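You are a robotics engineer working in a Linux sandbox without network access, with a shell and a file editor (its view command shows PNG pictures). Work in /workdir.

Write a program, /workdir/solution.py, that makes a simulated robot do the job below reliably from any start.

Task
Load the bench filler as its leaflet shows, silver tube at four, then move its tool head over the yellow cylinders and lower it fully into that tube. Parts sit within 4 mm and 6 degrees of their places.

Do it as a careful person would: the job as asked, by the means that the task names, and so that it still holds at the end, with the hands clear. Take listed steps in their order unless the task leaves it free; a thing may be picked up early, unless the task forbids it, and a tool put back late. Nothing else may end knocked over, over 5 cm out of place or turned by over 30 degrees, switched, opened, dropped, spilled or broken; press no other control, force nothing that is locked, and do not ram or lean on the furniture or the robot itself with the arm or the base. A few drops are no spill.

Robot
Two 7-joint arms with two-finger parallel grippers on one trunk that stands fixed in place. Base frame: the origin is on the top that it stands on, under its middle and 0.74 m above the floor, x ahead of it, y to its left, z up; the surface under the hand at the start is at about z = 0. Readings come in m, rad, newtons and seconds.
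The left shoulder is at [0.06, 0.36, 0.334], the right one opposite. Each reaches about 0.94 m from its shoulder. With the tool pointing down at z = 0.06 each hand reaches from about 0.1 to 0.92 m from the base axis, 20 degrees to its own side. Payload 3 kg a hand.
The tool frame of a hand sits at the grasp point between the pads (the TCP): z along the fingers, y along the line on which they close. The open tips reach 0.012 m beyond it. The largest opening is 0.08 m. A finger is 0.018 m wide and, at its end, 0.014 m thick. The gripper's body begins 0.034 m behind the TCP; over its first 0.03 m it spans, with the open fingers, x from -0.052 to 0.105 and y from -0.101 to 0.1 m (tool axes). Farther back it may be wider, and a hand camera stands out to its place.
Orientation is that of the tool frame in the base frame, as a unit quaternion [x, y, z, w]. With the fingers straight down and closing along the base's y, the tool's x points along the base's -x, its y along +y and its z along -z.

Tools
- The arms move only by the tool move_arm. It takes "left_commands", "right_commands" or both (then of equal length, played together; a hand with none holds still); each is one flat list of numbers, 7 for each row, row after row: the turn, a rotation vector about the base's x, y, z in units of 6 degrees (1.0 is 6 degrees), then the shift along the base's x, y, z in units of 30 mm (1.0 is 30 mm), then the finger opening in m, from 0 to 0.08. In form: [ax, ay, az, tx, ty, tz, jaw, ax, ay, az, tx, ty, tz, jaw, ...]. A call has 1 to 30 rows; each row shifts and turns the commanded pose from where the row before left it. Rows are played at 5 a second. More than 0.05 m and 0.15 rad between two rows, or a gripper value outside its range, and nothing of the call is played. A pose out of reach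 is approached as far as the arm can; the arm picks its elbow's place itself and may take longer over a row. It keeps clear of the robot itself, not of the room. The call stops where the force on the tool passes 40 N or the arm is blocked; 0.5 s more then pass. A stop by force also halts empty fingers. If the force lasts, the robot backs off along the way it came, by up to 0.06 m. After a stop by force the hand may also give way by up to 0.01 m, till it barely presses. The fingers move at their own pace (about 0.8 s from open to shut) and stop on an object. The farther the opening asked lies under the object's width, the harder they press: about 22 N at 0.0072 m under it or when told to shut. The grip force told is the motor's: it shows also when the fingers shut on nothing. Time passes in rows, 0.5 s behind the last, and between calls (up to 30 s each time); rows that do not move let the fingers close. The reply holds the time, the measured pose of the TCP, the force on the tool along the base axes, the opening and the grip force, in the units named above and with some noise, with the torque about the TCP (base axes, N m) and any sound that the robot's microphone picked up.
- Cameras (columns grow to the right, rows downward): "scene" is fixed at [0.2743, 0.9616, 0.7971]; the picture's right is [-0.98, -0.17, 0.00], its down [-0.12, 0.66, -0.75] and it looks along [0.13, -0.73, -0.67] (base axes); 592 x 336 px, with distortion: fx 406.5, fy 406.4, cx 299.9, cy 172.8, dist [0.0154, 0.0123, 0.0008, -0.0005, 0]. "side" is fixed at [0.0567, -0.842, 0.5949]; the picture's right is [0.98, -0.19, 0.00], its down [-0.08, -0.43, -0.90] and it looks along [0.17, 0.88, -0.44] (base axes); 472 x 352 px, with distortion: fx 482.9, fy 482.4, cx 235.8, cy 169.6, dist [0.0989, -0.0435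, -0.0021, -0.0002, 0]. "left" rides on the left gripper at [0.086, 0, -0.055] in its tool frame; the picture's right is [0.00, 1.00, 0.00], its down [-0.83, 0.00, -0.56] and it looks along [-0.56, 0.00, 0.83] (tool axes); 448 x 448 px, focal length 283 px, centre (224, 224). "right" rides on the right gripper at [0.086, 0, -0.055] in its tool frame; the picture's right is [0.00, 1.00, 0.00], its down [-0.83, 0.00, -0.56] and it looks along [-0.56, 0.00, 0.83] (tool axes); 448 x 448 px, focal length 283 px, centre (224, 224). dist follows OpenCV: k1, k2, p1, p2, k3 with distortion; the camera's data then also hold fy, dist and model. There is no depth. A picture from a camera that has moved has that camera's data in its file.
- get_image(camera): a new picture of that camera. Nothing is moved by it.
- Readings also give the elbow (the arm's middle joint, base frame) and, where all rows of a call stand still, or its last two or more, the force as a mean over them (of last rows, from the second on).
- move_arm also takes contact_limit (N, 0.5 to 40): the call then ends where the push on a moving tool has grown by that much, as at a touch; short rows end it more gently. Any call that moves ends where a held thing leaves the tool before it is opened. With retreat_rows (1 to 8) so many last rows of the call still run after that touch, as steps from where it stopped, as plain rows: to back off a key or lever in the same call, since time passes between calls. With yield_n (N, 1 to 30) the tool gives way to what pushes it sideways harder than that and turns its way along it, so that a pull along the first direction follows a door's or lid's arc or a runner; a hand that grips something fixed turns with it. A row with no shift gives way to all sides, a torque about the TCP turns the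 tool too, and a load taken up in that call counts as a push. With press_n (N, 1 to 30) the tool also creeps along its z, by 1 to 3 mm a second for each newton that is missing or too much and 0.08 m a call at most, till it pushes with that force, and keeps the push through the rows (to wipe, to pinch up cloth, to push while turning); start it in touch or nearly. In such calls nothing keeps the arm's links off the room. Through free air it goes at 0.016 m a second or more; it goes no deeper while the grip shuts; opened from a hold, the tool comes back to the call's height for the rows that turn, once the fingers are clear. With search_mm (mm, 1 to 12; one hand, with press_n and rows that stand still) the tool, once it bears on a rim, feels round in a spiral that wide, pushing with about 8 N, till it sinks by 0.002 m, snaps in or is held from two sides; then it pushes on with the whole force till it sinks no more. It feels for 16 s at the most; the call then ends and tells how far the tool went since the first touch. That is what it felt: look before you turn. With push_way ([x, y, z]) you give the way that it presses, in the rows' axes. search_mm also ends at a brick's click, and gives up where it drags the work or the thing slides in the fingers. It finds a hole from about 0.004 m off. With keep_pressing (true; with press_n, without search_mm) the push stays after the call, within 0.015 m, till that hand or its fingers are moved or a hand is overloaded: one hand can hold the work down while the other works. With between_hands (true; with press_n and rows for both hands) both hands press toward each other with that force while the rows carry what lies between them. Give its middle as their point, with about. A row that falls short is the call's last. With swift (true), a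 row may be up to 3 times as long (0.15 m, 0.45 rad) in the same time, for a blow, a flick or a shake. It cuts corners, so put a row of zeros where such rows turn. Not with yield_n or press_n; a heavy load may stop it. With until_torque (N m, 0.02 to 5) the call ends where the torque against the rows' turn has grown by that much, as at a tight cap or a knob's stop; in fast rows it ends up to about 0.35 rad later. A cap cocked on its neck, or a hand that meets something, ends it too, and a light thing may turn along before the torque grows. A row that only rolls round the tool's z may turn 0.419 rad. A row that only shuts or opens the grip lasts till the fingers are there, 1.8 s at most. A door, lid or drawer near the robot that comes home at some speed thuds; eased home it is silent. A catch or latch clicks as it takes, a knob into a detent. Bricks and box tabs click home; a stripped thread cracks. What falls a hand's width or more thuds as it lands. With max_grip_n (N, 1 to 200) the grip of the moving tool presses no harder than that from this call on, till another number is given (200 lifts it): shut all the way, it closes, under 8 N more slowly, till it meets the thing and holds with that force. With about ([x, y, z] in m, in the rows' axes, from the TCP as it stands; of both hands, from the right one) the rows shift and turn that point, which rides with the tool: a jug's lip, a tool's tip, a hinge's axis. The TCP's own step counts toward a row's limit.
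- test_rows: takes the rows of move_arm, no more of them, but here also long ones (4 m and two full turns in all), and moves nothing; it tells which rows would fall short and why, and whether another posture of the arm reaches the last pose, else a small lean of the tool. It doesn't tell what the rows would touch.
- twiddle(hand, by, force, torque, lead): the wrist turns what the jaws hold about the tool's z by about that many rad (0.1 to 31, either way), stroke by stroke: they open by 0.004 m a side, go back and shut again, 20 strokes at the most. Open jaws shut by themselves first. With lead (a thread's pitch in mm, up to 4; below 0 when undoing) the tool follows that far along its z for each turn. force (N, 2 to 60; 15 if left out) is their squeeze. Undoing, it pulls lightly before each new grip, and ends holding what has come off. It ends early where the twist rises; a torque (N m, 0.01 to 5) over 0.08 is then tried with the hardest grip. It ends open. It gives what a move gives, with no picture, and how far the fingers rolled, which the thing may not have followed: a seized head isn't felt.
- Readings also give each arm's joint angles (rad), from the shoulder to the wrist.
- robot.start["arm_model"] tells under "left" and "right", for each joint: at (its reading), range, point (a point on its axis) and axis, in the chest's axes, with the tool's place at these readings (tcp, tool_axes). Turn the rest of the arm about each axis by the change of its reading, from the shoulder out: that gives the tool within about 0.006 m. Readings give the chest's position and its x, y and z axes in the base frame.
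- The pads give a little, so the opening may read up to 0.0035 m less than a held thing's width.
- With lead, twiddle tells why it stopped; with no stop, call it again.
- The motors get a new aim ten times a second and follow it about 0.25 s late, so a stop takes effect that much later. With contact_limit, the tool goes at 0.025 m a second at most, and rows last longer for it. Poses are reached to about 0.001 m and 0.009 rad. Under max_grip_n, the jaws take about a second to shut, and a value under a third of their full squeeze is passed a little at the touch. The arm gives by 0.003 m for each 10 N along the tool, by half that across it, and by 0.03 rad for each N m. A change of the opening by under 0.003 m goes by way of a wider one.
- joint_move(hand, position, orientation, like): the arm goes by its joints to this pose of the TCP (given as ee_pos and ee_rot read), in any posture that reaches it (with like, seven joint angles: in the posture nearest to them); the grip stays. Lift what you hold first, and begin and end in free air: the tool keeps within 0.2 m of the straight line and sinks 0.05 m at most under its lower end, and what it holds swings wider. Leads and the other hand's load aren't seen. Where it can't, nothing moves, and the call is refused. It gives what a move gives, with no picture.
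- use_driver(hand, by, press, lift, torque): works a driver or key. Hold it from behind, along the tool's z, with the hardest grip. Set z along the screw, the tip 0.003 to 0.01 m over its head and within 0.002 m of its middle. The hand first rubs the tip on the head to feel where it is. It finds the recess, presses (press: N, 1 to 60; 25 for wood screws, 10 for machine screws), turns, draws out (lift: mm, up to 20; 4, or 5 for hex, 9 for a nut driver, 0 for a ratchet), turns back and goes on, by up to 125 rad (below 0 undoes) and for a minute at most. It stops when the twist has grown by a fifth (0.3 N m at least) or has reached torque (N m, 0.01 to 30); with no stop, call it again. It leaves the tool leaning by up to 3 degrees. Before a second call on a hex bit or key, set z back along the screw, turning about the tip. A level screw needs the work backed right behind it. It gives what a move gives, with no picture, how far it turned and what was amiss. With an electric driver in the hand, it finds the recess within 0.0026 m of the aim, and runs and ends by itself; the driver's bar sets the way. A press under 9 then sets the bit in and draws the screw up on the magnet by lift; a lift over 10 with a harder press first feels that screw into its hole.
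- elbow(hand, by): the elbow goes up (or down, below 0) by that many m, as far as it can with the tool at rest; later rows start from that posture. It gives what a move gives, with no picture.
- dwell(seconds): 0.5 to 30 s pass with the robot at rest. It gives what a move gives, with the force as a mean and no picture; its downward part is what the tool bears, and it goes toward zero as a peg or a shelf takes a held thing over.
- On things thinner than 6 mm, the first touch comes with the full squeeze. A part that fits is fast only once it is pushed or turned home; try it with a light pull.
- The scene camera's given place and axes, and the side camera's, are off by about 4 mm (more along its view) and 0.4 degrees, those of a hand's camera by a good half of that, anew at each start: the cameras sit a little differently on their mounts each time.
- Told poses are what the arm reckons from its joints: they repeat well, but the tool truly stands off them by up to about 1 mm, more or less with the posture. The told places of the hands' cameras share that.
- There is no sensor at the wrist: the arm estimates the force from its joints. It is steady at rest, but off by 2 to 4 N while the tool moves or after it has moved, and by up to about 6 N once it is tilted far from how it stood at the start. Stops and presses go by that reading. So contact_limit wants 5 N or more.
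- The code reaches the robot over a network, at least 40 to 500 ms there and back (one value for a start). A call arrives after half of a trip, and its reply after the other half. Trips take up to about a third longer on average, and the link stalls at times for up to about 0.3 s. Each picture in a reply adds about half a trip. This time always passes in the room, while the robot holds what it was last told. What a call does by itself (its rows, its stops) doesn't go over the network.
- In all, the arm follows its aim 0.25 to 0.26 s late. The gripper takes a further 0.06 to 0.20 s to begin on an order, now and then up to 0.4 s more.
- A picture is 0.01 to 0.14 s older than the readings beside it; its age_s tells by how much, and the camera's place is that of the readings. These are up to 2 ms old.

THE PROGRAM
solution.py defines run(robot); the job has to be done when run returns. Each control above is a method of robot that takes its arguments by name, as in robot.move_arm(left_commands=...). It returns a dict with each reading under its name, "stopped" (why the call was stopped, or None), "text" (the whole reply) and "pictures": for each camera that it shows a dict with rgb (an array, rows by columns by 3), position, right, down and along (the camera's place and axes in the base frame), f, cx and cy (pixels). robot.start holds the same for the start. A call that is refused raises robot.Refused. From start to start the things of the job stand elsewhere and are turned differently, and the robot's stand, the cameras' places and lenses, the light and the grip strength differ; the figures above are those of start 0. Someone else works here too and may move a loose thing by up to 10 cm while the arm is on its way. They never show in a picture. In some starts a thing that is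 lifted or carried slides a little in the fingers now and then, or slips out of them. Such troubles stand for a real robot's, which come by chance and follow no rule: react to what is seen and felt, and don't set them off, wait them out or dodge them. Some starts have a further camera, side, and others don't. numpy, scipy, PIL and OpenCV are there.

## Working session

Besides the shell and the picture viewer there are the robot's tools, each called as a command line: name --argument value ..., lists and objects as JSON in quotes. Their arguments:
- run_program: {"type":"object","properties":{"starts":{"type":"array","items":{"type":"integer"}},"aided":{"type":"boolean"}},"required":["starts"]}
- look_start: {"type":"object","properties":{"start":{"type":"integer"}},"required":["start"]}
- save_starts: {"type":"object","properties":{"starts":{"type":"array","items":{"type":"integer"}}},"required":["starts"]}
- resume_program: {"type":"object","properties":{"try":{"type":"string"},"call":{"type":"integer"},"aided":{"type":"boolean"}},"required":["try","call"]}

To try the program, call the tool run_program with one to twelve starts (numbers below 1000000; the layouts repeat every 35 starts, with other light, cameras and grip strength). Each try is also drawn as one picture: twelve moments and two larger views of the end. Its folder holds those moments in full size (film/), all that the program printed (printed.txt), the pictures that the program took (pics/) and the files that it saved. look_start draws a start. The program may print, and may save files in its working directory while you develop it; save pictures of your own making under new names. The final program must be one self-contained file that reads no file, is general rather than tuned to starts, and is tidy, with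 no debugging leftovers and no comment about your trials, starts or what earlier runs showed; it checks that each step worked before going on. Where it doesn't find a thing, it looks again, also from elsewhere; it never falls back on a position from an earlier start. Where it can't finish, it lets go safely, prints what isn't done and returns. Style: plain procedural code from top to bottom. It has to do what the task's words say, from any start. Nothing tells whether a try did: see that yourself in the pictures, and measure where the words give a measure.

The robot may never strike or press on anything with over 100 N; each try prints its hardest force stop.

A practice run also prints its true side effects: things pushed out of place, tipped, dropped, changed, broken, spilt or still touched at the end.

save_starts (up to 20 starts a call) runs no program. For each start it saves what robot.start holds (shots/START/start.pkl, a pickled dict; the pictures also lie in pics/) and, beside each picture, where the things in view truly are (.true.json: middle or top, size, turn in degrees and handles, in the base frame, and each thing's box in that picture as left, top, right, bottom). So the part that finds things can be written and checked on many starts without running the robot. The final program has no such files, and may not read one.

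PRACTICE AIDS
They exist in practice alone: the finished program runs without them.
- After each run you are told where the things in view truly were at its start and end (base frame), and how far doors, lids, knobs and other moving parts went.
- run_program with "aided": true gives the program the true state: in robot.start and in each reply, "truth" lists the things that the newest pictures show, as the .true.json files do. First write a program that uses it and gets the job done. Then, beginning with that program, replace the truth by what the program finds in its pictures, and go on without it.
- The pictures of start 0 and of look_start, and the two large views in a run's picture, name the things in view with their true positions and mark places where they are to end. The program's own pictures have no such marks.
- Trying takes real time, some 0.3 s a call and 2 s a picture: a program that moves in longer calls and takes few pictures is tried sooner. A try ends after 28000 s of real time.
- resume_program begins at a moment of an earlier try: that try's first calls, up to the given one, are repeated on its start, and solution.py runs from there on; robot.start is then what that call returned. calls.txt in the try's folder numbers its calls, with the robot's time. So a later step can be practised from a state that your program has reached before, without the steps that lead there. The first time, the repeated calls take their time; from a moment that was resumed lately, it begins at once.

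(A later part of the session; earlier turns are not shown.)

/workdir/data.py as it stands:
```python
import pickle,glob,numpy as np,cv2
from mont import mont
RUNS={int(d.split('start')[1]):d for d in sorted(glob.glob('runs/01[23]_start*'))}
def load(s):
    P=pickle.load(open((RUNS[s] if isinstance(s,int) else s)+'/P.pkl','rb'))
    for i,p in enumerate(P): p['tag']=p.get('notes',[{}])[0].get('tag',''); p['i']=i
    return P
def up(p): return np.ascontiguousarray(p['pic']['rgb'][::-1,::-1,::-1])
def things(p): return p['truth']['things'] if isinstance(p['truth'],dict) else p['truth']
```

run_program --starts '[30,31,32,33]' --aided true

```text
start 30: the program ran to its end; ended at 635 s after 345 calls; force stops 0; side effects: none; picture: runs/027_start30/film.png
truly, at the start (base frame, m): small yellow cylinder middle [0.244, 0.016, 0.035], turned -141.0 degrees; short black tube middle [0.239, 0.67, 0.063], turned -90.0 degrees; small yellow cylinder middle [0.147, -0.126, 0.035], turned 8.0 degrees; short black tube middle [0.471, 0.67, 0.063], turned -90.0 degrees; small yellow cylinder middle [0.367, 0.031, 0.035], turned -120.0 degrees; short black tube middle [0.355, 0.67, 0.063], turned -90.0 degrees; small yellow cylinder middle [0.373, -0.125, 0.035], turned -116.0 degrees; short silver tube middle [0.297, 0.67, 0.063], turned -90.0 degrees; small yellow cylinder middle [0.465, 0.056, 0.035], turned 27.0 degrees; short black tube middle [0.413, 0.67, 0.063], turned -90.0 degrees; filler leaflet middle [0.614, 0.12, 0.133], turned -90.0 degrees; filler tool head middle [0.361, 0.55, 0.249], slid to 0.0 (shut 0.0, open 0.04); filler carriage middle [0.415, 0.55, 0.182], slid to 0.0 (shut 0.0, open 0.407); hose chart middle [0.624, -0.44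, 0.133], turned -90.0 degrees
truly, at the end (base frame, m): small yellow cylinder middle [0.36, 0.447, 0.051], turned 90.0 degrees; short black tube middle [0.239, 0.67, 0.063], turned -90.0 degrees; small yellow cylinder middle [0.36, 0.219, 0.051], turned 180.0 degrees; short black tube middle [0.471, 0.67, 0.063], turned -90.0 degrees; small yellow cylinder middle [0.359, 0.371, 0.051], turned -180.0 degrees; short black tube middle [0.355, 0.67, 0.063], turned -90.0 degrees; small yellow cylinder middle [0.359, 0.295, 0.051], turned 0.0 degrees; short silver tube middle [0.297, 0.67, 0.063], turned -90.0 degrees; small yellow cylinder middle [0.485, 0.079, 0.035], turned 44.0 degrees; short black tube middle [0.413, 0.67, 0.063], turned -90.0 degrees; filler tool head middle [0.361, 0.55, 0.249], slid to 0.0 (shut 0.0, open 0.04); filler carriage middle [0.415, 0.55, 0.182], slid to 0.0 (shut 0.0, open 0.407)
truly, parts that move: filler tool head slides from 0 (shut) to 40 (open) mm: 0 at the start, 0 to 0 on the way, 0 at the end; filler carriage slides from 0 (shut) to 407 (open) mm: 0 at the start, 0 to 0 on the way, 0 at the end
Not done: setting the yellow holders into the nests; setting the tubes into the holders; sliding the head to four; lowering the head into the silver tube

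start 31: the program ran to its end; ended at 712 s after 486 calls; force stops 5, the hardest at 52 N; side effects: none; picture: runs/027_start31/film.png
truly, at the start (base frame, m): small yellow cylinder middle [0.242, -0.1, 0.035], turned 161.0 degrees; short black tube middle [0.239, 0.57, 0.063], turned -90.0 degrees; small yellow cylinder middle [0.271, -0.21, 0.035], turned 111.0 degrees; short black tube middle [0.471, 0.57, 0.063], turned -90.0 degrees; small yellow cylinder middle [0.344, -0.058, 0.035], turned -136.0 degrees; short black tube middle [0.355, 0.57, 0.063], turned -90.0 degrees; small yellow cylinder middle [0.416, -0.183, 0.035], turned -116.0 degrees; short silver tube middle [0.297, 0.57, 0.063], turned -90.0 degrees; small yellow cylinder middle [0.443, -0.05, 0.035], turned 171.0 degrees; short black tube middle [0.413, 0.57, 0.063], turned -90.0 degrees; filler leaflet middle [0.608, 0.066, 0.133], turned -90.0 degrees; yellow hose plug middle [0.375, -0.29, 0.008], turned -90.0 degrees; yellow hose plug middle [0.375, -0.37, 0.008], turned -90.0 degrees; blue hose plug middle [0.375, -0.43, 0.008], turned -90.0 degrees; hose chart middle [0.624, -0.54, 0.133], turned -90.0 degrees; yellow air hose middle [0.27, -0.331, 0.003]
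truly, at the end (base frame, m): small yellow cylinder middle [0.36, 0.271, 0.051], turned -90.0 degrees; short black tube middle [0.359, 0.042, 0.086], turned -135.0 degrees; small yellow cylinder middle [0.36, 0.119, 0.051], turned -90.0 degrees; short black tube middle [0.361, 0.347, 0.086], turned -165.0 degrees; small yellow cylinder middle [0.36, 0.348, 0.051], turned 0.0 degrees; short black tube middle [0.359, 0.195, 0.086], turned -165.0 degrees; small yellow cylinder middle [0.36, 0.195, 0.051], turned -90.0 degrees; short silver tube middle [0.36, 0.119, 0.086], turned 165.0 degrees; small yellow cylinder middle [0.359, 0.043, 0.051], turned -90.0 degrees; short black tube middle [0.359, 0.271, 0.086], turned -180.0 degrees
truly, parts that move: filler tool head slides from 0 (shut) to 40 (open) mm: 0 at the start, 0 to 40 on the way, 40 at the end; filler carriage slides from 0 (shut) to 407 (open) mm: 0 at the start, 0 to 331.3 on the way, 331.3 at the end
Done: the filler is loaded and its head is down in the silver tube.

start 32: the program ran to its end; ended at 560 s after 357 calls; force stops 0; side effects: none; picture: runs/027_start32/film.png
truly, at the start (base frame, m): small yellow cylinder middle [0.238, 0.049, 0.035], turned -130.0 degrees; short black tube middle [0.239, 0.57, 0.063], turned -90.0 degrees; small yellow cylinder middle [0.171, -0.131, 0.035], turned -47.0 degrees; short black tube middle [0.471, 0.57, 0.063], turned -90.0 degrees; small yellow cylinder middle [0.348, -0.078, 0.035], turned 40.0 degrees; short black tube middle [0.355, 0.57, 0.063], turned -90.0 degrees; small yellow cylinder middle [0.284, -0.201, 0.035], turned -73.0 degrees; short silver tube middle [0.297, 0.57, 0.063], turned -90.0 degrees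; small yellow cylinder middle [0.439, -0.089, 0.035], turned -167.0 degrees; short black tube middle [0.413, 0.57, 0.063], turned -90.0 degrees; filler carriage middle [0.415, 0.45, 0.182], slid to 0.0 (shut 0.0, open 0.407); yellow hose plug middle [0.375, -0.29, 0.008], turned -90.0 degrees; filler tool head middle [0.361, 0.45, 0.249], slid to 0.0 (shut 0.0, open 0.04); yellow hose plug middle [0.375, -0.37, 0.008], turned -90.0 degrees; blue hose plug middle [0.375, -0.43, 0.008], turned -90.0 degrees; hose chart middle [0.624, -0.54, 0.133], turned -90.0 degrees
truly, at the end (base frame, m): small yellow cylinder middle [0.359, 0.347, 0.051], turned 0.0 degrees; short black tube middle [0.36, 0.044, 0.086], turned -165.0 degrees; small yellow cylinder middle [0.359, 0.12, 0.051], turned 90.0 degrees; short black tube middle [0.359, 0.346, 0.086], turned -165.0 degrees; small yellow cylinder middle [0.359, 0.271, 0.051], turned 90.0 degrees; short black tube middle [0.359, 0.195, 0.086], turned -165.0 degrees; small yellow cylinder middle [0.361, 0.044, 0.051], turned 0.0 degrees; short silver tube middle [0.359, 0.119, 0.086], turned 165.0 degrees; small yellow cylinder middle [0.359, 0.195, 0.051], turned -180.0 degrees; short black tube middle [0.359, 0.272, 0.086], turned -165.0 degrees
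truly, parts that move: filler carriage slides from 0 (shut) to 407 (open) mm: 0 at the start, 0 to 331.5 on the way, 331.3 at the end; filler tool head slides from 0 (shut) to 40 (open) mm: 0 at the start, 0 to 40 on the way, 40 at the end
Done: the filler is loaded and its head is down in the silver tube.

start 33: the program ran to its end; ended at 707 s after 448 calls; force stops 0; side effects: none; picture: runs/027_start33/film.png
truly, at the start (base frame, m): small yellow cylinder middle [0.189, -0.109, 0.035], turned 50.0 degrees; short black tube middle [0.239, 0.57, 0.063], turned -90.0 degrees; small yellow cylinder middle [0.165, -0.253, 0.035], turned 148.0 degrees; short black tube middle [0.471, 0.57, 0.063], turned -90.0 degrees; small yellow cylinder middle [0.32, -0.066, 0.035], turned -1.0 degrees; short black tube middle [0.355, 0.57, 0.063], turned -90.0 degrees; small yellow cylinder middle [0.329, -0.189, 0.035], turned -3.0 degrees; short silver tube middle [0.297, 0.57, 0.063], turned -90.0 degrees; small yellow cylinder middle [0.404, -0.096, 0.035], turned -47.0 degrees; short black tube middle [0.413, 0.57, 0.063], turned -90.0 degrees; filler tool head middle [0.361, 0.45, 0.249], slid to 0.0 (shut 0.0, open 0.04); filler carriage middle [0.415, 0.45, 0.182], slid to 0.0 (shut 0.0, open 0.407); yellow hose plug middle [0.375, -0.29, 0.008], turned -90.0 degrees; yellow hose plug middle [0.375, -0.37, 0.008], turned -90.0 degrees; blue hose plug middle [0.375, -0.43, 0.008], turned -90.0 degrees; yellow air hose middle [0.27, -0.33, 0.003]
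truly, at the end (base frame, m): small yellow cylinder middle [0.36, 0.195, 0.051], turned -180.0 degrees; short black tube middle [0.359, 0.044, 0.086], turned -150.0 degrees; small yellow cylinder middle [0.36, 0.044, 0.051], turned 0.0 degrees; short black tube middle [0.361, 0.347, 0.086], turned -176.0 degrees; small yellow cylinder middle [0.36, 0.271, 0.051], turned 90.0 degrees; short black tube middle [0.36, 0.195, 0.086], turned -165.0 degrees; small yellow cylinder middle [0.36, 0.118, 0.051], turned 90.0 degrees; short silver tube middle [0.36, 0.118, 0.086], turned -180.0 degrees; small yellow cylinder middle [0.36, 0.346, 0.051], turned -90.0 degrees; short black tube middle [0.359, 0.27, 0.086], turned 180.0 degrees
truly, parts that move: filler tool head slides from 0 (shut) to 40 (open) mm: 0 at the start, 0 to 40 on the way, 40 at the end; filler carriage slides from 0 (shut) to 407 (open) mm: 0 at the start, 0 to 331.3 on the way, 331.3 at the end
Done: the filler is loaded and its head is down in the silver tube.
```

```bash
cd /workdir && ls && wc -l src/* && cat v/toy4.txt && python tr.py '027*'
```

```text
data.py
dev.py
ed.py
ev.sh
geo.py
lib0.py
m1.py
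m2.py
mk.sh
mont.py
op.py
p1.py
p2.py
p3.py
p4.py
p5.py
p6.py
p7.py
pics
runs
shots
sim.py
sl.py
solution.py
src
src_lane_backup
src_prediff_backup
st.py
start0
sum18.sh
t1.py
t10.py
t11.py
t12.py
t13.py
t14.py
t15.py
t16.py
t17.py
t18.py
t19.py
t2.py
t20.py
t21.py
t22.py
t23.py
t24.py
t25.py
t26.py
t27.py
t28.py
t29.py
t3.py
t30.py
t31.py
t32.py
t33.py
t34.py
t35.py
t36.py
t37.py
t38.py
t39.py
t4.py
t40.py
t41.py
t42.py
t43.py
t44.py
t45.py
t46.py
t47.py
t48.py
t49.py
t5.py
t50.py
t6.py
t7.py
t8.py
t9.py
t_disc.py
t_held.py
t_lie.py
t_map.py
t_plan.py
t_rec.py
t_route.py
tab.py
tab2.py
toy.py
toy2.py
toy3.py
toy4.py
toy5.py
tr.py
v
   114 src/a_head.py
   284 src/b_kin.py
   225 src/c_move.py
   261 src/d_plan.py
    54 src/dbg.py
   290 src/e_see.py
    68 src/exp1.py
    53 src/exp10.py
    57 src/exp2.py
   108 src/exp3.py
    26 src/exp4.py
    17 src/exp5.py
    18 src/exp6.py
    25 src/exp7.py
    25 src/exp8.py
    22 src/exp9.py
   448 src/f_find.py
   519 src/g_main.py
  2614 total
bypass len 0.55 loss 0.129 ok43 B21 E8 T8 H8 R4 F2 C1 L0 W0
front len 0.62 loss 0.137 ok40 B25 T10 H9 E8 F2 R1 C1 W0
== runs/027_start30 y0=0.55 REFUSED@ Pl-1[10,-28][0,4] Pr-1[10,-28][0,4] Pl-1[11,-28][0,4] Pr-0[11,-27][0,4] Pl0[10,-27][0,4] Pr0[11,-27][0,4] Pl1[10,-27][0,3] Pr1[10,-27][0,4] Pl1[11,-27][0,5] Pr2[11,-27][0,5] Pr4[11,-27][0,4] Pr4[11,-26][0,3] (3 looks) Not done
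== runs/027_start31 y0=0.45 FORCE@136 NOT GRIPPED@144 FORCE@154 NOT GRIPPED@162 NOT GRIPPED@181 NOT GRIPPED@197 FORCE@199 FORCE@200 FORCE@208 NOT GRIPPED@216 NOT GRIPPED@231 Cl1[-12,38,11]>[0,-15] p61b[0,-15,17]t0 p62b[0,-15,15]t0 Cl1[-6,38,11]>[0,-8] p65s[0,-8,17]t0 p66s[0,-8,16]t0 Cl1[0,38,11]>[0,0] p69b[0,0,17]t0 p70b[0,0,16]t0 Cl1[5,38,11]>[0,8] p73b[0,8,17]t0 p74b[0,8,15]t0 Cl2[11,38,11]>[0,15] p77b[0,15,17]t0 p78b[0,15,15]t0 slid@469 (2 looks) Done: th
== runs/027_start32 y0=0.45 Cl1[-12,38,11]>[0,-15] p42b[0,-15,17]t0 p43b[0,-15,15]t0 Cl1[-6,38,11]>[0,-8] p46s[0,-8,17]t0 p47s[0,-8,16]t0 Cl1[0,38,11]>[0,0] p50b[0,0,17]t0 p51b[0,0,15]t0 Cl1[5,38,11]>[0,8] p54b[0,8,17]t0 p55b[0,8,15]t0 Cl2[11,38,11]>[0,15] p58b[0,15,17]t0 p59b[0,15,15]t0 slid@340 (2 looks) Done: th
== runs/027_start33 y0=0.45 Cl1[-12,37,11]>[0,-15] p59b[0,-15,17]t0 p60b[0,-15,15]t0 Cl1[-6,38,11]>[0,-8] p63s[0,-8,17]t0 p64s[0,-8,15]t0 Cl1[0,37,11]>[0,0] p67b[0,0,17]t0 p68b[0,0,15]t0 Cl1[5,37,11]>[0,8] p71b[0,8,17]t0 p72b[0,8,15]t0 Cl2[11,37,11]>[0,15] LOST@374 (5 looks)Cl2[11,37,11]>[0,15] p82b[0,15,17]t0 p83b[0,15,15]t0 slid@431 (2 looks) Done: th
```

```bash
cd /workdir && cat src/a_head.py src/b_kin.py src/c_move.py
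```

```text
"""Load the bench filler as its leaflet shows, then lower its head into the silver tube.

The leaflet's order: five yellow holders into the nests, a tube into each holder (the silver
one at four), the carriage to four, the head down. Lengths are in m, angles in rad unless
they are named degrees, and a pose is a 4 x 4 matrix in the base frame.
"""
import functools
import heapq
import itertools

import cv2
import numpy as np
from scipy import ndimage
from scipy.linalg import block_diag
from scipy.optimize import least_squares
from scipy.spatial.transform import Rotation

# The filler, in a frame on the table under nest 3: x toward the rail, y toward nest 1.
PITCH = 0.076
NEST_Y = {n: (3 - n) * PITCH for n in range(1, 6)}
PLATE_TOP, NEST_FLOOR, NEST_RIM = 0.006, 0.016, 0.022
LABEL_X, LABEL_Z = -0.044, 0.0163
LABELS = np.array([(LABEL_X, y, LABEL_Z) for y in NEST_Y.values()])
CARRIAGE_HOME = 0.255
KNOB_X, KNOB_Z, KNOB_TOP, KNOB_RADIUS = 0.054, 0.308, 0.321, 0.014
HANDLE_X, HANDLE_Z, HANDLE_TOP, HEAD_STROKE = -0.039, 0.21, 0.2195, 0.04
RACK_X, RACK_Y, RACK_PITCH, RACK_FLOOR, RACK_TOP = -0.005, 0.375, 0.058, 0.005, 0.036
SILVER_NEST = 4

# The parts, in a frame at the middle of the foot with z up the axis.
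HOLDER_HEIGHT, HOLDER_RADIUS, BORE_RADIUS, BORE_FLOOR = 0.07, 0.0225, 0.014, 0.012
FLANGE_HALF, FLANGE_HEIGHT = 0.028, 0.0095
TUBE_HEIGHT, TUBE_RADIUS, NECK_RADIUS = 0.115, 0.013, 0.0109

# The robot faces a wall. Its left arm is the mirror image of the right one.
WALL_X = 0.705
HANDS = ("left", "right")
OTHER = {"left": "right", "right": "left"}
PARKED = np.array([-0.7, -0.35, 0.0, 1.9, 0.0, 1.59, 0.0])
UPPER_ARM = np.array([0.0825, 0.0, 0.316])
FOREARM = np.array([-0.0825, 0.0, 0.384])
WRIST = np.array([-0.088, 0.0, 0.207])
MIRROR = {"left": np.array([1.0, -1.0, 1.0]), "right": np.ones(3)}
DOWN = np.diag([-1.0, 1.0, -1.0])
UP = np.array([0.0, 0.0, 1.0])
OPEN = 0.08
CAMERA = np.array([[0, -0.827, -0.5622, 0.086], [1, 0, 0, 0], [0, -0.5622, 0.827, -0.055],
                   [0, 0, 0, 1]])


# ---------------------------------------------------------------- geometry

def turn(axis, angle):
    """Rotation matrices about the axis 0, 1 or 2, for one angle or an array of them."""
    angle = np.asarray(angle, float)
    i, j = (axis + 1) % 3, (axis + 2) % 3
    rot = np.zeros(angle.shape + (3, 3))
    rot[..., axis, axis] = 1
    rot[..., i, i] = rot[..., j, j] = np.cos(angle)
    rot[..., j, i] = np.sin(angle)
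    rot[..., i, j] = -rot[..., j, i]
    return rot


def frame(origin=(0, 0, 0), rot=np.eye(3)):
    pose = np.eye(4)
    pose[:3, :3], pose[:3, 3] = rot, origin
    return pose


def inverse(pose):
    return frame(-pose[:3, :3].T @ pose[:3, 3], pose[:3, :3].T)


def shifted(pose, by):
    return frame(pose[:3, 3] + by, pose[:3, :3])


def nudged(pose, step):
    """The pose after a shift and a turn, six numbers in its own axes."""
    return pose @ frame(step[:3], Rotation.from_rotvec(step[3:]).as_matrix())


def apply(pose, points):
    return np.asarray(points, float) @ pose[:3, :3].T + pose[:3, 3]


def difference(a, b):
    """The shift and the rotation vector, in base axes, that lead from pose a to pose b."""
    return b[:3, 3] - a[:3, 3], Rotation.from_matrix(b[:3, :3] @ a[:3, :3].T).as_rotvec()


def length(v):
    return np.sqrt(np.sum(np.square(v), axis=-1))


def unit(v):
    return v / np.maximum(length(v), 1e-12)[..., None]


def pointing(yaw_degrees, lean_degrees=0.0):
    """Tool axes: fingers down, the hand leaning to its camera's side, then turned about z."""
    return turn(2, np.radians(yaw_degrees)) @ turn(1, -np.radians(lean_degrees)) @ DOWN


def tilt(pose):
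    return np.arccos(np.clip(pose[2, 2], -1, 1))


def upright(pose, height):
    """The pose stood straight at a height, with its place and heading kept."""
    return frame((*pose[:2, 3], height), turn(2, np.arctan2(pose[1, 0], pose[0, 0])))


# ---------------------------------------------------------------- kinematics

def links(q):
    """Origins and axes of a right arm's links, from its shoulder, for rows of joint angles."""
    rots = [turn(2, q[..., 0])]
    for k in range(1, 7):
        rots.append(rots[-1] @ turn(2 - k % 2, q[..., k]))
    elbow = rots[2] @ UPPER_ARM
    wrist = elbow + rots[3] @ FOREARM
    tcp = wrist + rots[5] @ WRIST
    return [0 * tcp] * 3 + [elbow, wrist, wrist, tcp], rots


def to_arm(job, hand, pose):
    """A base pose as a right arm with its shoulder at the origin would see it."""
    m = MIRROR[hand]
    return frame((pose[:3, 3] - job["shoulder"][hand]) * m, pose[:3, :3] * np.outer(m, m))


def tool_at(job, hand, q):
    origins, rots = links(q)
    m = MIRROR[hand]
    return frame(origins[6] * m + job["shoulder"][hand], rots[6] * np.outer(m, m))


def strain(job, q):
    """How awkward postures are: near a joint's limit, or with the elbow swung aside."""
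    room = np.minimum(q - job["range"][:, 0], job["range"][:, 1] - q)
    wanted = np.array([0.5, 0.4, 0.5, 0.2, 0.5, 0.4, 0.4])
    cost = 3.5 * np.sum(np.maximum(0, 1 - room / wanted) ** 2, axis=-1)
    cost = cost + 0.15 * q[..., 2] ** 2 + 0.2 * q[..., 4] ** 2 + 0.03 * q[..., 0] ** 2
    cost = cost + 4 * np.maximum(0, 1.2 - q[..., 3]) ** 2
    return np.where((room.min(axis=-1) > 0.02) & (q[..., 3] > 0.65), cost, np.inf)


def postures(job, hand, pose):
    """The joint angles that reach a pose, one set for each of many angles of the last joint."""
    goal = to_arm(job, hand, pose)
    q7 = np.tile(np.linspace(*job["range"][6], 96), 2)
    branch = np.repeat([1.0, -1.0], 96)
    rot6 = goal[:3, :3] @ turn(2, -q7)
    wrist = goal[:3, 3] - rot6 @ WRIST
    a, b = length(UPPER_ARM), length(FOREARM)
    with np.errstate(invalid="ignore"):
        q4 = (np.arccos((length(wrist) ** 2 - a * a - b * b) / (2 * a * b))
              + np.arcsin(UPPER_ARM[0] / a) - np.arcsin(FOREARM[0] / b))
        in4 = FOREARM + turn(1, -q4) @ UPPER_ARM
        in6 = np.einsum("nij,ni->nj", rot6, wrist)
        q6 = (branch * np.arccos(in4[:, 2] / np.hypot(in6[:, 0], in6[:, 2]))
              - np.arctan2(in6[:, 0], in6[:, 2]))
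        q6 = (q6 + 1.8) % (2 * np.pi) - 1.8
        in5 = np.einsum("nij,nj->ni", turn(1, q6), in6)
        q5 = np.angle((in4[:, 0] + 1j * in4[:, 1]) * (in5[:, 0] - 1j * in5[:, 1]))
        rot3 = rot6 @ turn(1, -q6) @ turn(2, -q5) @ turn(1, -q4)
        q = np.vstack([np.column_stack([
            np.arctan2(s * rot3[:, 1, 2], s * rot3[:, 0, 2]), s * np.arccos(rot3[:, 2, 2]),
            np.arctan2(s * rot3[:, 2, 1], -s * rot3[:, 2, 0]), q4, q5, q6, q7]) for s in (1, -1)])
        cost = strain(job, q)
    order = np.argsort(cost)
    return q[order[cost[order] < 7]]


def follow(job, hand, q, poses):
    """The postures in which the arm passes through nearby poses from q, or None."""
    track = []
    for pose in poses:
        goal = to_arm(job, hand, pose)
        for _ in range(25):
            origins, rots = links(q)
            error = np.concatenate(difference(frame(origins[6], rots[6]), goal))
            if length(error) < 3e-4:
                break
            axes = np.array([rots[k][:, 2 - k % 2] for k in range(7)])
            jacobian = np.hstack([np.cross(axes, origins[6] - np.array(origins)), axes]).T
            room = np.minimum(q - job["range"][:, 0], job["range"][:, 1] - q)
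            ease = np.clip(room / 0.15, 0.05, 1) ** 2
            step = ease * (jacobian.T @ np.linalg.solve(
                (jacobian * ease) @ jacobian.T + 1e-5 * np.eye(6), error))
            q = q + step * min(1.0, 0.2 / np.abs(step).max())
        else:
            return None
        if not np.isfinite(strain(job, q)):
            return None
        track.append(q)
    return np.array(track)


# ---------------------------------------------------------------- room to move

def balls(start, end, count, radius):
    return np.column_stack([np.linspace(start, end, count), np.full(count, radius)])


def hand_balls(jaw):
    """Balls (x, y, z, radius) that fill the hand, in the tool frame of a right arm."""
    parts = [balls((x, -0.09, -0.045), (x, 0.09, -0.045), 15, 0.0125) for x in (-0.01, 0.01)]
    parts += [balls((0, -0.08, z), (0, 0.08, z), 9, 0.026) for z in (-0.062, -0.083)]
    parts += [balls((0, 0.085, -0.105), (0, 0.06, -0.105), 2, 0.023),
              balls((0, 0, -0.085), (0, 0, -0.085), 1, 0.036),
              balls((0, 0, -0.12), (0, 0, -0.15), 2, 0.047),
              balls((-0.012, -0.068, -0.118), (0.012, -0.068, -0.118), 2, 0.023),
              balls((-0.039, 0, -0.05), (-0.039, 0, -0.07), 2, 0.018),
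              balls((0.04, 0, -0.084), (0.07, 0, -0.072), 3, 0.01),
              balls((0.093, 0, -0.062), (0.093, 0, -0.062), 1, 0.02)]
    for s in (-1, 1):
        parts += [balls((x, s * (jaw / 2 + 0.007), -0.005), (x, s * (jaw / 2 + 0.007), 0.005),
                        2, 0.0075) for x in (-0.003, 0.003)]
        parts.append(balls((0, s * (jaw / 2 + 0.012), -0.016),
                           (0, s * (jaw / 2 + 0.015), -0.028), 2, 0.012))
    return np.vstack(parts)


LINK_BALLS = {
    3: np.vstack([balls((0, -0.05, 0), (0, 0.05, 0), 2, 0.065),
                  balls((-0.07, 0, 0.06), (-0.0825, 0, 0.17), 3, 0.062)]),
    4: np.vstack([balls((0, 0.06, -0.17), (0, 0.09, -0.06), 4, 0.038),
                  balls((0, 0.04, 0), (0, 0.078, 0), 2, 0.056)]),
    5: np.vstack([balls((0, -0.012, 0), (-0.04, -0.008, -0.005), 2, 0.053),
                  balls((-0.088, 0, 0.03), (-0.088, 0, -0.055), 4, 0.047)]),
}


def arm_balls(job, hand, q, jaw, load=None):
    """Centres (postures x balls x 3) and radii of an arm and of a load given in its tool frame."""
    origins, rots = links(np.atleast_2d(q))
    groups = list(LINK_BALLS.items()) + [(6, hand_balls(jaw))]
    if load is not None:
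        groups.append((6, load * np.append(MIRROR[hand], 1)))
    centres = np.concatenate([b[:, :3] @ rots[k].transpose(0, 2, 1) + origins[k][:, None]
                              for k, b in groups], axis=1)
    return (centres * MIRROR[hand] + job["shoulder"][hand],
            np.concatenate([b[:, 3] for _, b in groups]))


def part_balls(kind, pose):
    if kind == "holder":
        edge = FLANGE_HALF - 0.005
        found = np.vstack([balls((0, 0, 0.024), (0, 0, 0.056), 3, 0.025)]
                          + [balls((x, -edge, 0.005), (x, edge, 0.005), 4, 0.007)
                             for x in np.linspace(-edge, edge, 4)])
    else:
        found = balls((0, 0, 0.01), (0, 0, TUBE_HEIGHT - 0.01), 9, TUBE_RADIUS + 0.001)
    return np.column_stack([apply(pose, found[:, :3]), found[:, 3]])


def box(pose, x, y, z, rounding=0.0):
    """A solid between limits in a pose's axes; the rounding of its upright edges makes rods."""
    limits = np.array([x, y, z], float)
    half = (limits[:, 1] - limits[:, 0]) / 2 - [rounding, rounding, 0]
    return inverse(pose @ frame(limits.mean(axis=1))), half, rounding


def rod(pose, radius, z):
    return box(pose, (-radius, radius), (-radius, radius), z, radius)


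def layer(height):
    return box(frame(), (-2, 2), (-2, 2), (-1, height))


def part_solids(part):
    if part["kind"] == "holder":
        side = (-FLANGE_HALF, FLANGE_HALF)
        return [rod(part["pose"], HOLDER_RADIUS, (0, HOLDER_HEIGHT)),
                box(part["pose"], side, side, (0, FLANGE_HEIGHT))]
    return [rod(part["pose"], TUBE_RADIUS, (0, TUBE_HEIGHT))]


def filler_solids(job):
    """The filler and what is fixed round it, by name."""
    base = job["filler"]
    carriage = base @ frame((0, job["carriage"], 0))
    head = carriage @ frame((0, 0, -job["lowered"]))
    return {
        "plate": box(base, (-0.058, 0.096), (-0.197, 0.305), (0, PLATE_TOP)),
        "strip": box(base, (-0.053, -0.035), (-0.197, 0.197), (0, NEST_FLOOR)),
        "tray": box(base, (-0.035, 0.036), (-0.197, 0.197), (0, NEST_RIM)),
        "rail": box(base, (0.062, 0.094), (-0.19, 0.3), (0.055, 0.105)),
        "near post": box(base, (0.064, 0.096), (-0.197, -0.17), (0, 0.111)),
        "far post": box(base, (0.064, 0.096), (0.272, 0.302), (0, 0.111)),
        "slide": box(carriage, (0.06, 0.1), (-0.02, 0.02), (0.055, 0.115)),
        "column": box(carriage, (0.04, 0.067), (-0.015, 0.015), (0.05, 0.287)),
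        "knob": rod(carriage @ frame((KNOB_X, 0, 0)), KNOB_RADIUS, (0.287, KNOB_TOP)),
        "hopper": box(head, (-0.029, 0.029), (-0.041, 0.041), (0.25, 0.288)),
        "funnel": box(head, (-0.022, 0.045), (-0.028, 0.028), (0.225, 0.25)),
        "bracket": box(head, (-0.022, 0.045), (-0.014, 0.014), (0.192, 0.225)),
        "handle": box(head, (-0.063, -0.022), (-0.011, 0.011), (0.2, HANDLE_TOP)),
        "nozzle": rod(head, 0.006, (0.169, 0.2)),
        "rack": box(base @ frame((RACK_X, RACK_Y, 0)), (-0.147, 0.147), (-0.026, 0.026),
                    (0, RACK_TOP)),
        "leaflet": box(base @ frame((0.16, 0, 0), turn(1, 0.63)), (0, 0.2), (-0.35, 0.03), (0, 0.32)),
        "leaflets' room": box(base @ frame((0.115, 0, 0), turn(1, 0.47)), (0, 0.3), (-1.1, 0.135),
                              (0, 0.38)),
        "test plate": box(base, (0.085, 0.2), (-1.1, -0.43), (0, 0.05)),
        "hoses' room": box(base, (-0.22, 0.09), (-1.1, -0.47), (0, 0.016)),
    }


def room_solids(job):
    """The wall behind the table, the robot's own mast and the feet of its arms."""
    solids = [box(frame(), (WALL_X, 1.2), (-1.5, 1.5), (0, 1.5)),
              rod(frame(), 0.05, (0, 0.09)),
              box(frame(), (-0.12, 0.06), (-0.035, 0.035), (0.04, 0.1)),
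              rod(frame((0, 0, 0.05), turn(1, -0.26)), 0.04, (0, 1.2))]
    for shoulder in job["shoulder"].values():
        foot = frame(shoulder * [1, 1, 0])
        solids += [box(foot, (-0.155, 0.078), (-0.097, 0.097), (0, 0.05), 0.07),
                   rod(foot, 0.072, (0, 0.22)), rod(foot, 0.1, (0.22, 0.4))]
    return solids


def scenery(job, without=()):
    """All that stands on the table, but for the named pieces and parts."""
    solids = room_solids(job)
    if job["filler"] is not None:
        solids += [s for name, s in filler_solids(job).items() if name not in without]
    for part in job["parts"]:
        if part["name"] not in without:
            solids += part_solids(part)
    return solids


def obstacles(job, hand, without=()):
    """What an arm keeps off: the scenery, a zone round each shoulder, and the table while unseen."""
    solids = [rod(frame(shoulder), 0.108, (-0.29, 0.07)) for shoulder in job["shoulder"].values()]
    solids.append(rod(frame(job["shoulder"][OTHER[hand]]), 0.145, (-0.13, 0.4)))
    if job["filler"] is None:
        solids.append(box(frame(), (0.2, 1), (-1, 1), (0, KNOB_TOP)))
    return solids + scenery(job, without)


def arm_solids(job, hand):
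    origins, rots = links(joints(job, hand))
    m = MIRROR[hand]
    return [box(frame(origins[k] * m + job["shoulder"][hand], rots[k] * np.outer(m, m)), x, y, z)
            for k, x, y, z in ((2, (-0.07, 0.15), (-0.12, 0.12), (0, 0.38)),
                               (3, (-0.16, 0.06), (-0.13, 0.13), (-0.06, 0.45)),
                               (6, (-0.07, 0.12), (-0.11, 0.11), (-0.3, 0.02)))]


def distance(solid, points):
    to_solid, half, rounding = solid
    over = np.abs(apply(to_solid, points)) - half
    flat = (np.hypot(np.maximum(over[..., 0], 0), np.maximum(over[..., 1], 0))
            + np.minimum(np.maximum(over[..., 0], over[..., 1]), 0) - rounding)
    return (np.hypot(np.maximum(flat, 0), np.maximum(over[..., 2], 0))
            + np.minimum(np.maximum(flat, over[..., 2]), 0))


def gaps(centres, radii, solids, enough=0.03):
    """For each set of balls, its gap to the solids and, more leniently, the table, up to enough."""
    height = (centres[..., 2] - radii).min(axis=1)
    gap = np.minimum(enough, np.minimum(height + 0.008, 9 * height))
    low = (centres - radii[:, None]).min(axis=1) - enough
    high = (centres + radii[:, None]).max(axis=1) + enough
    for solid in solids:
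        to_solid, half, rounding = solid
        middle = -to_solid[:3, 3] @ to_solid[:3, :3]
        extent = (half + rounding) @ np.abs(to_solid[:3, :3])
        near = np.all((low < middle + extent) & (high > middle - extent), axis=1) & (gap > -0.01)
        if near.any():
            gap[near] = np.minimum(gap[near], (distance(solid, centres[near]) - radii).min(axis=1))
    return gap


def hand_gaps(hand, poses, solids, jaw):
    """The gap of the hand alone in each of the tool poses."""
    body, poses = hand_balls(jaw), np.reshape(poses, (-1, 4, 4))
    centres = (body[:, :3] * MIRROR[hand]) @ poses[:, :3, :3].transpose(0, 2, 1) + poses[:, None, :3, 3]
    return gaps(centres, body[:, 3], solids)


def clearance(job, hand, q, solids, jaw, load=None, sweep=None):
    """The arm's gap in each posture, also while it is shifted from there by the sweep."""
    centres, radii = arm_balls(job, hand, q, jaw, load)
    gap = gaps(centres, radii, solids)
    if sweep is not None:
        for share in np.linspace(0, 1, int(length(sweep) / 0.03) + 2)[1:]:
            free = gap > -0.004
            if free.any():
                gap[free] = np.minimum(gap[free], gaps(centres[free] + share * sweep, radii, solids))
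    return gap


# ---------------------------------------------------------------- moving

def joints(job, hand):
    return np.array(job["now"][hand + "_joint angles"])


def tool(job, hand):
    now = job["now"]
    return frame(now[hand + "_ee_pos"], Rotation.from_quat(now[hand + "_ee_rot"]).as_matrix())


def opening(job, hand):
    return job["now"][hand + "_gripper_width"]


def force(job, hand):
    return np.array(job["now"][hand + "_contact_force"])


def play(job, hand, rows, **options):
    """Plays rows of (turn, shift) at the hand's set opening; returns why they were stopped."""
    rows = [[*np.degrees(w) / 6, *np.asarray(s) / 0.03, job["jaw"][hand]] for w, s in rows]
    for first in range(0, len(rows), 30):
        flat = np.ravel(rows[first:first + 30]).tolist()
        job["now"] = job["robot"].move_arm(**{hand + "_commands": flat}, **options)
        if job["now"]["stopped"]:
            break
    return job["now"]["stopped"]


def still(count):
    return [(np.zeros(3), np.zeros(3))] * count


def straight(job, hand, goal, speed=0.1, **options):
    """Moves the tool on a straight line; returns why it was stopped, or None."""
    shift, swing = difference(job["aim"][hand], goal)
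    count = int(max(length(shift) * 5 / speed, length(swing) / 0.08)) + 1
    stopped = play(job, hand, [(swing / count, shift / count)] * count, **options)
    short = length(difference(tool(job, hand), goal)[0]) > 0.008
    job["aim"][hand] = tool(job, hand) if stopped or short else goal
    return stopped


def above(job, hand, q, jaw, least, most):
    """The posture straight above q, as far between two heights as there is room, or None."""
    pose, solids = tool_at(job, hand, q), obstacles(job, hand)
    track = follow(job, hand, q, [shifted(pose, UP * least * s) for s in (0.5, 1)])
    if track is None:
        return None
    wanted = min(clearance(job, hand, track[-1], solids, jaw)[0], 0.015) - 0.001
    for height in np.linspace(least, most, int((most - least) / 0.02) + 2)[1:]:
        higher = follow(job, hand, track[-1], [shifted(pose, UP * height)])
        if higher is None or clearance(job, hand, higher, solids, jaw)[0] < wanted:
            break
        track = higher
    return track[-1]


def rise(job, hand, least, most=0.0):
    """Lifts the tool straight up: to a least height if it can, to another if there is ample room."""
    aim, q, jaw = job["aim"][hand], joints(job, hand), opening(job, hand)
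    least, most = np.maximum([least, max(least, most)], aim[2, 3]) - aim[2, 3]
    fixed = scenery({**job, "parts": []})
    while least > 0 and (clearance(job, hand, q, fixed, jaw, sweep=UP * least)[0]
                         < min(clearance(job, hand, q, fixed, jaw)[0], 0) - 0.002):
        log("RISE CUT")  #DBG
        least -= 0.01
    top = above(job, hand, q, jaw, least, most)
    if top is not None:
        least = (tool_at(job, hand, top) - tool_at(job, hand, q))[2, 3]
    if least > 0.002:
        straight(job, hand, shifted(aim, UP * least))


def set_jaw(job, hand, width):
    if job["jaw"][hand] != width:
        job["jaw"][hand] = width
        play(job, hand, still(2))


def leg_is_free(job, hand, a, b, solids, load, margin=0.018):
    """Whether the straight way in the joints keeps its distance; less is asked near tight ends."""
    jaw = max(job["jaw"][hand], opening(job, hand))
    centres, radii = arm_balls(job, hand, np.linspace(a, b, 7), jaw, load)
    way = length(np.diff(centres, axis=0)).sum(axis=0).max()
    for count in (7, int(way / 0.012) + 3):
        t = np.linspace(0, 1, count)
        if count != 7:
            centres, radii = arm_balls(job, hand, a + t[:, None] * (b - a), jaw, load)
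        gap = gaps(centres, radii, solids)
        ends, away = gap[[0, -1], None], way * np.array([t, 1 - t])
        wanted = np.minimum(np.maximum(ends, 0) + 0.06 * away, ends + 0.3 * away).min(axis=0)
        if np.any(gap < np.minimum(wanted - 0.003, margin)):
            return False
    return True


def detours(job, hand, start, goal, scatter):
    """Postures above and round the way between two postures, and some drawn back from the table."""
    random, first = job["random"], tool_at(job, hand, start)
    shift, swing = difference(first, tool_at(job, hand, goal))
    offsets = [(t, UP * height, np.zeros(3)) for t in (0, 0.5, 1) for height in (0.03, 0.07, 0.13, 0.2)]
    offsets += [(np.clip(random.uniform(-0.2, 1.2), 0, 1),
                 scatter * random.normal([0, 0, 0.03], [0.07, 0.05, 0.03]),
                 scatter * random.normal(0, [0.1, 0.1, 0.3])) for _ in range(200)]
    stops = np.linspace(start, goal, 5)
    stops[:, 0] += stops[:, 2]
    stops[:, 1:6] = (-0.5, 0, 2.0, 0, 1.64)
    for t, aside, twist in offsets:
        q = start + t * (goal - start)
        rot = Rotation.from_rotvec(t * swing).as_matrix() @ first[:3, :3]
        if length(difference(frame(rot=rot), tool_at(job, hand, q))[1]) > 0.8:
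            rot = tool_at(job, hand, q)[:3, :3]
        pose = frame(first[:3, 3] + t * shift + aside, Rotation.from_rotvec(twist).as_matrix() @ rot)
        track = follow(job, hand, q, [pose])
        if track is not None:
            stops = np.vstack([stops, track])
    return stops


def search(job, hand, stops, solids, load):
    """A short free chain of postures from the first stop to the second, or None."""
    half = length((links((stops[:, None] + stops) / 2)[0][6] - links(stops)[0][6]) * [1, 1, 2])
    cost = 0.2 + 0.1 * length(stops[:, None] - stops) + half + half.T
    before, queue = {}, [(0.0, 0.0, 0, 0)]
    while queue and 1 not in before:
        _, spent, i, j = heapq.heappop(queue)
        if j in before or j and not leg_is_free(job, hand, stops[i], stops[j], solids, load):
            continue
        before[j] = i
        nearest = np.argsort(cost[j])
        for k in {1, *nearest[:20], *nearest[20:80:3]} - set(before):
            heapq.heappush(queue, (spent + cost[j, k] + 1.2 * cost[k, 1], spent + cost[j, k], j, k))
    if 1 not in before:
        return None
    chain, way = [1], []
    while chain[0] != 0:
        chain.insert(0, before[chain[0]])
    while len(chain) > 1:
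        skip = next(k for k in range(len(chain) - 1, 0, -1) if k == 1 or (
            cost[chain[0], chain[k]] < cost[chain[:k], chain[1:k + 1]].sum()
            and leg_is_free(job, hand, stops[chain[0]], stops[chain[k]], solids, load)))
        chain = chain[skip:]
        way.append(stops[chain[0]])
    return way


def wander(job, hand, q, solids, load):
    """Postures that short random moves lead to from a cramped one, the roomier the likelier."""
    found = [q]
    for _ in range(150):
        q = min(job["random"].choice(found, 4), key=lambda q: strain(job, q) - 8 * links(q)[0][6][2])
        step = np.clip(q + job["random"].normal(0, 0.15, 7), *(job["range"] + [0.04, -0.04]).T)
        if (np.isfinite(strain(job, step)) and leg_is_free(job, hand, q, step, solids, load)
                and clearance(job, hand, step, solids, opening(job, hand), load)[0] > 0.008):
            found.append(step)
    return found[1:]


def route(job, hand, goal, solids, load):
    """Postures to pass through on a free way to the goal posture, or None."""
    stops = [joints(job, hand), goal]
    path = links(np.linspace(*stops, 3))[0][6]
    direct = load is None or length(path[1] - (path[0] + path[2]) / 2) < 0.05
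    if direct and leg_is_free(job, hand, *stops, solids, load):
        return [goal]
    for scatter in (1, 2, 4):
        more = detours(job, hand, stops[0], goal, scatter)
        gap = clearance(job, hand, more, solids, opening(job, hand), load)
        stops += list(more[np.isfinite(strain(job, more)) & (gap > 0.012)])
        for end in stops[:2] * (scatter > 1):
            stops += wander(job, hand, end, solids, load)
        way = search(job, hand, np.array(stops), solids, load)
        if way is not None:
            return way
    return None


def swing_to(job, hand, q, splits=4):
    """Moves an arm by its joints, in shorter legs where one sags or is refused."""
    path = links(np.linspace(joints(job, hand), q, 9))[0][6]
    sags = (path[:, 2].min() < path[[0, -1], 2].min() - 0.03
            or length(path - np.linspace(path[0], path[-1], 9)).max() > 0.15)
    if not sags:
        aim = tool_at(job, hand, q)
        try:
            job["now"] = job["robot"].joint_move(
                hand=hand, position=aim[:3, 3].tolist(), like=q.tolist(),
                orientation=Rotation.from_matrix(aim[:3, :3]).as_quat().tolist())
            log(" jm", hand, aim[:3, 3], "qerr %.3f" % np.abs(joints(job, hand) - q).max(), joints(job, hand).round(3).tolist())  #DBG
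            there = not job["now"]["stopped"] and length(difference(tool(job, hand), aim)[0]) < 0.008
            job["aim"][hand] = aim if there else tool(job, hand)
            return there
        except job["robot"].Refused:
            pass
    return (splits > 0 and swing_to(job, hand, (joints(job, hand) + q) / 2, splits - 1)
            and swing_to(job, hand, q, splits - 1))


def travel(job, hand, goal, load=None):
    """Takes an arm to a posture, over any loose part if it can; returns whether it got there."""
    centres, radii = arm_balls(job, hand, np.array([joints(job, hand), goal]), OPEN, load)
    floor = layer(min(TUBE_HEIGHT, np.min(centres[..., 2] - radii) - 0.025))
    solids = obstacles(job, hand) + arm_solids(job, OTHER[hand]) + [floor]
    stops = route(job, hand, goal, solids, load)
    if stops is None: log("no route", hand, joints(job, hand), goal)  #DBG
    there = stops is not None and all(swing_to(job, hand, q) for q in stops)
    if not there and (load is None or opening(job, hand) > 0.01):
        job["trouble"][hand].append(goal)
    return there


def park(job, hand):
    return np.abs(joints(job, hand) - PARKED).max() < 0.3 or travel(job, hand, PARKED)


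def bring(job, hand, goal, jaw):
    """Parks the other arm and takes an empty hand to a posture; returns whether it got there."""
    park(job, OTHER[hand])
    job["busy"] = hand
    set_jaw(job, hand, jaw)
    return travel(job, hand, goal)
```

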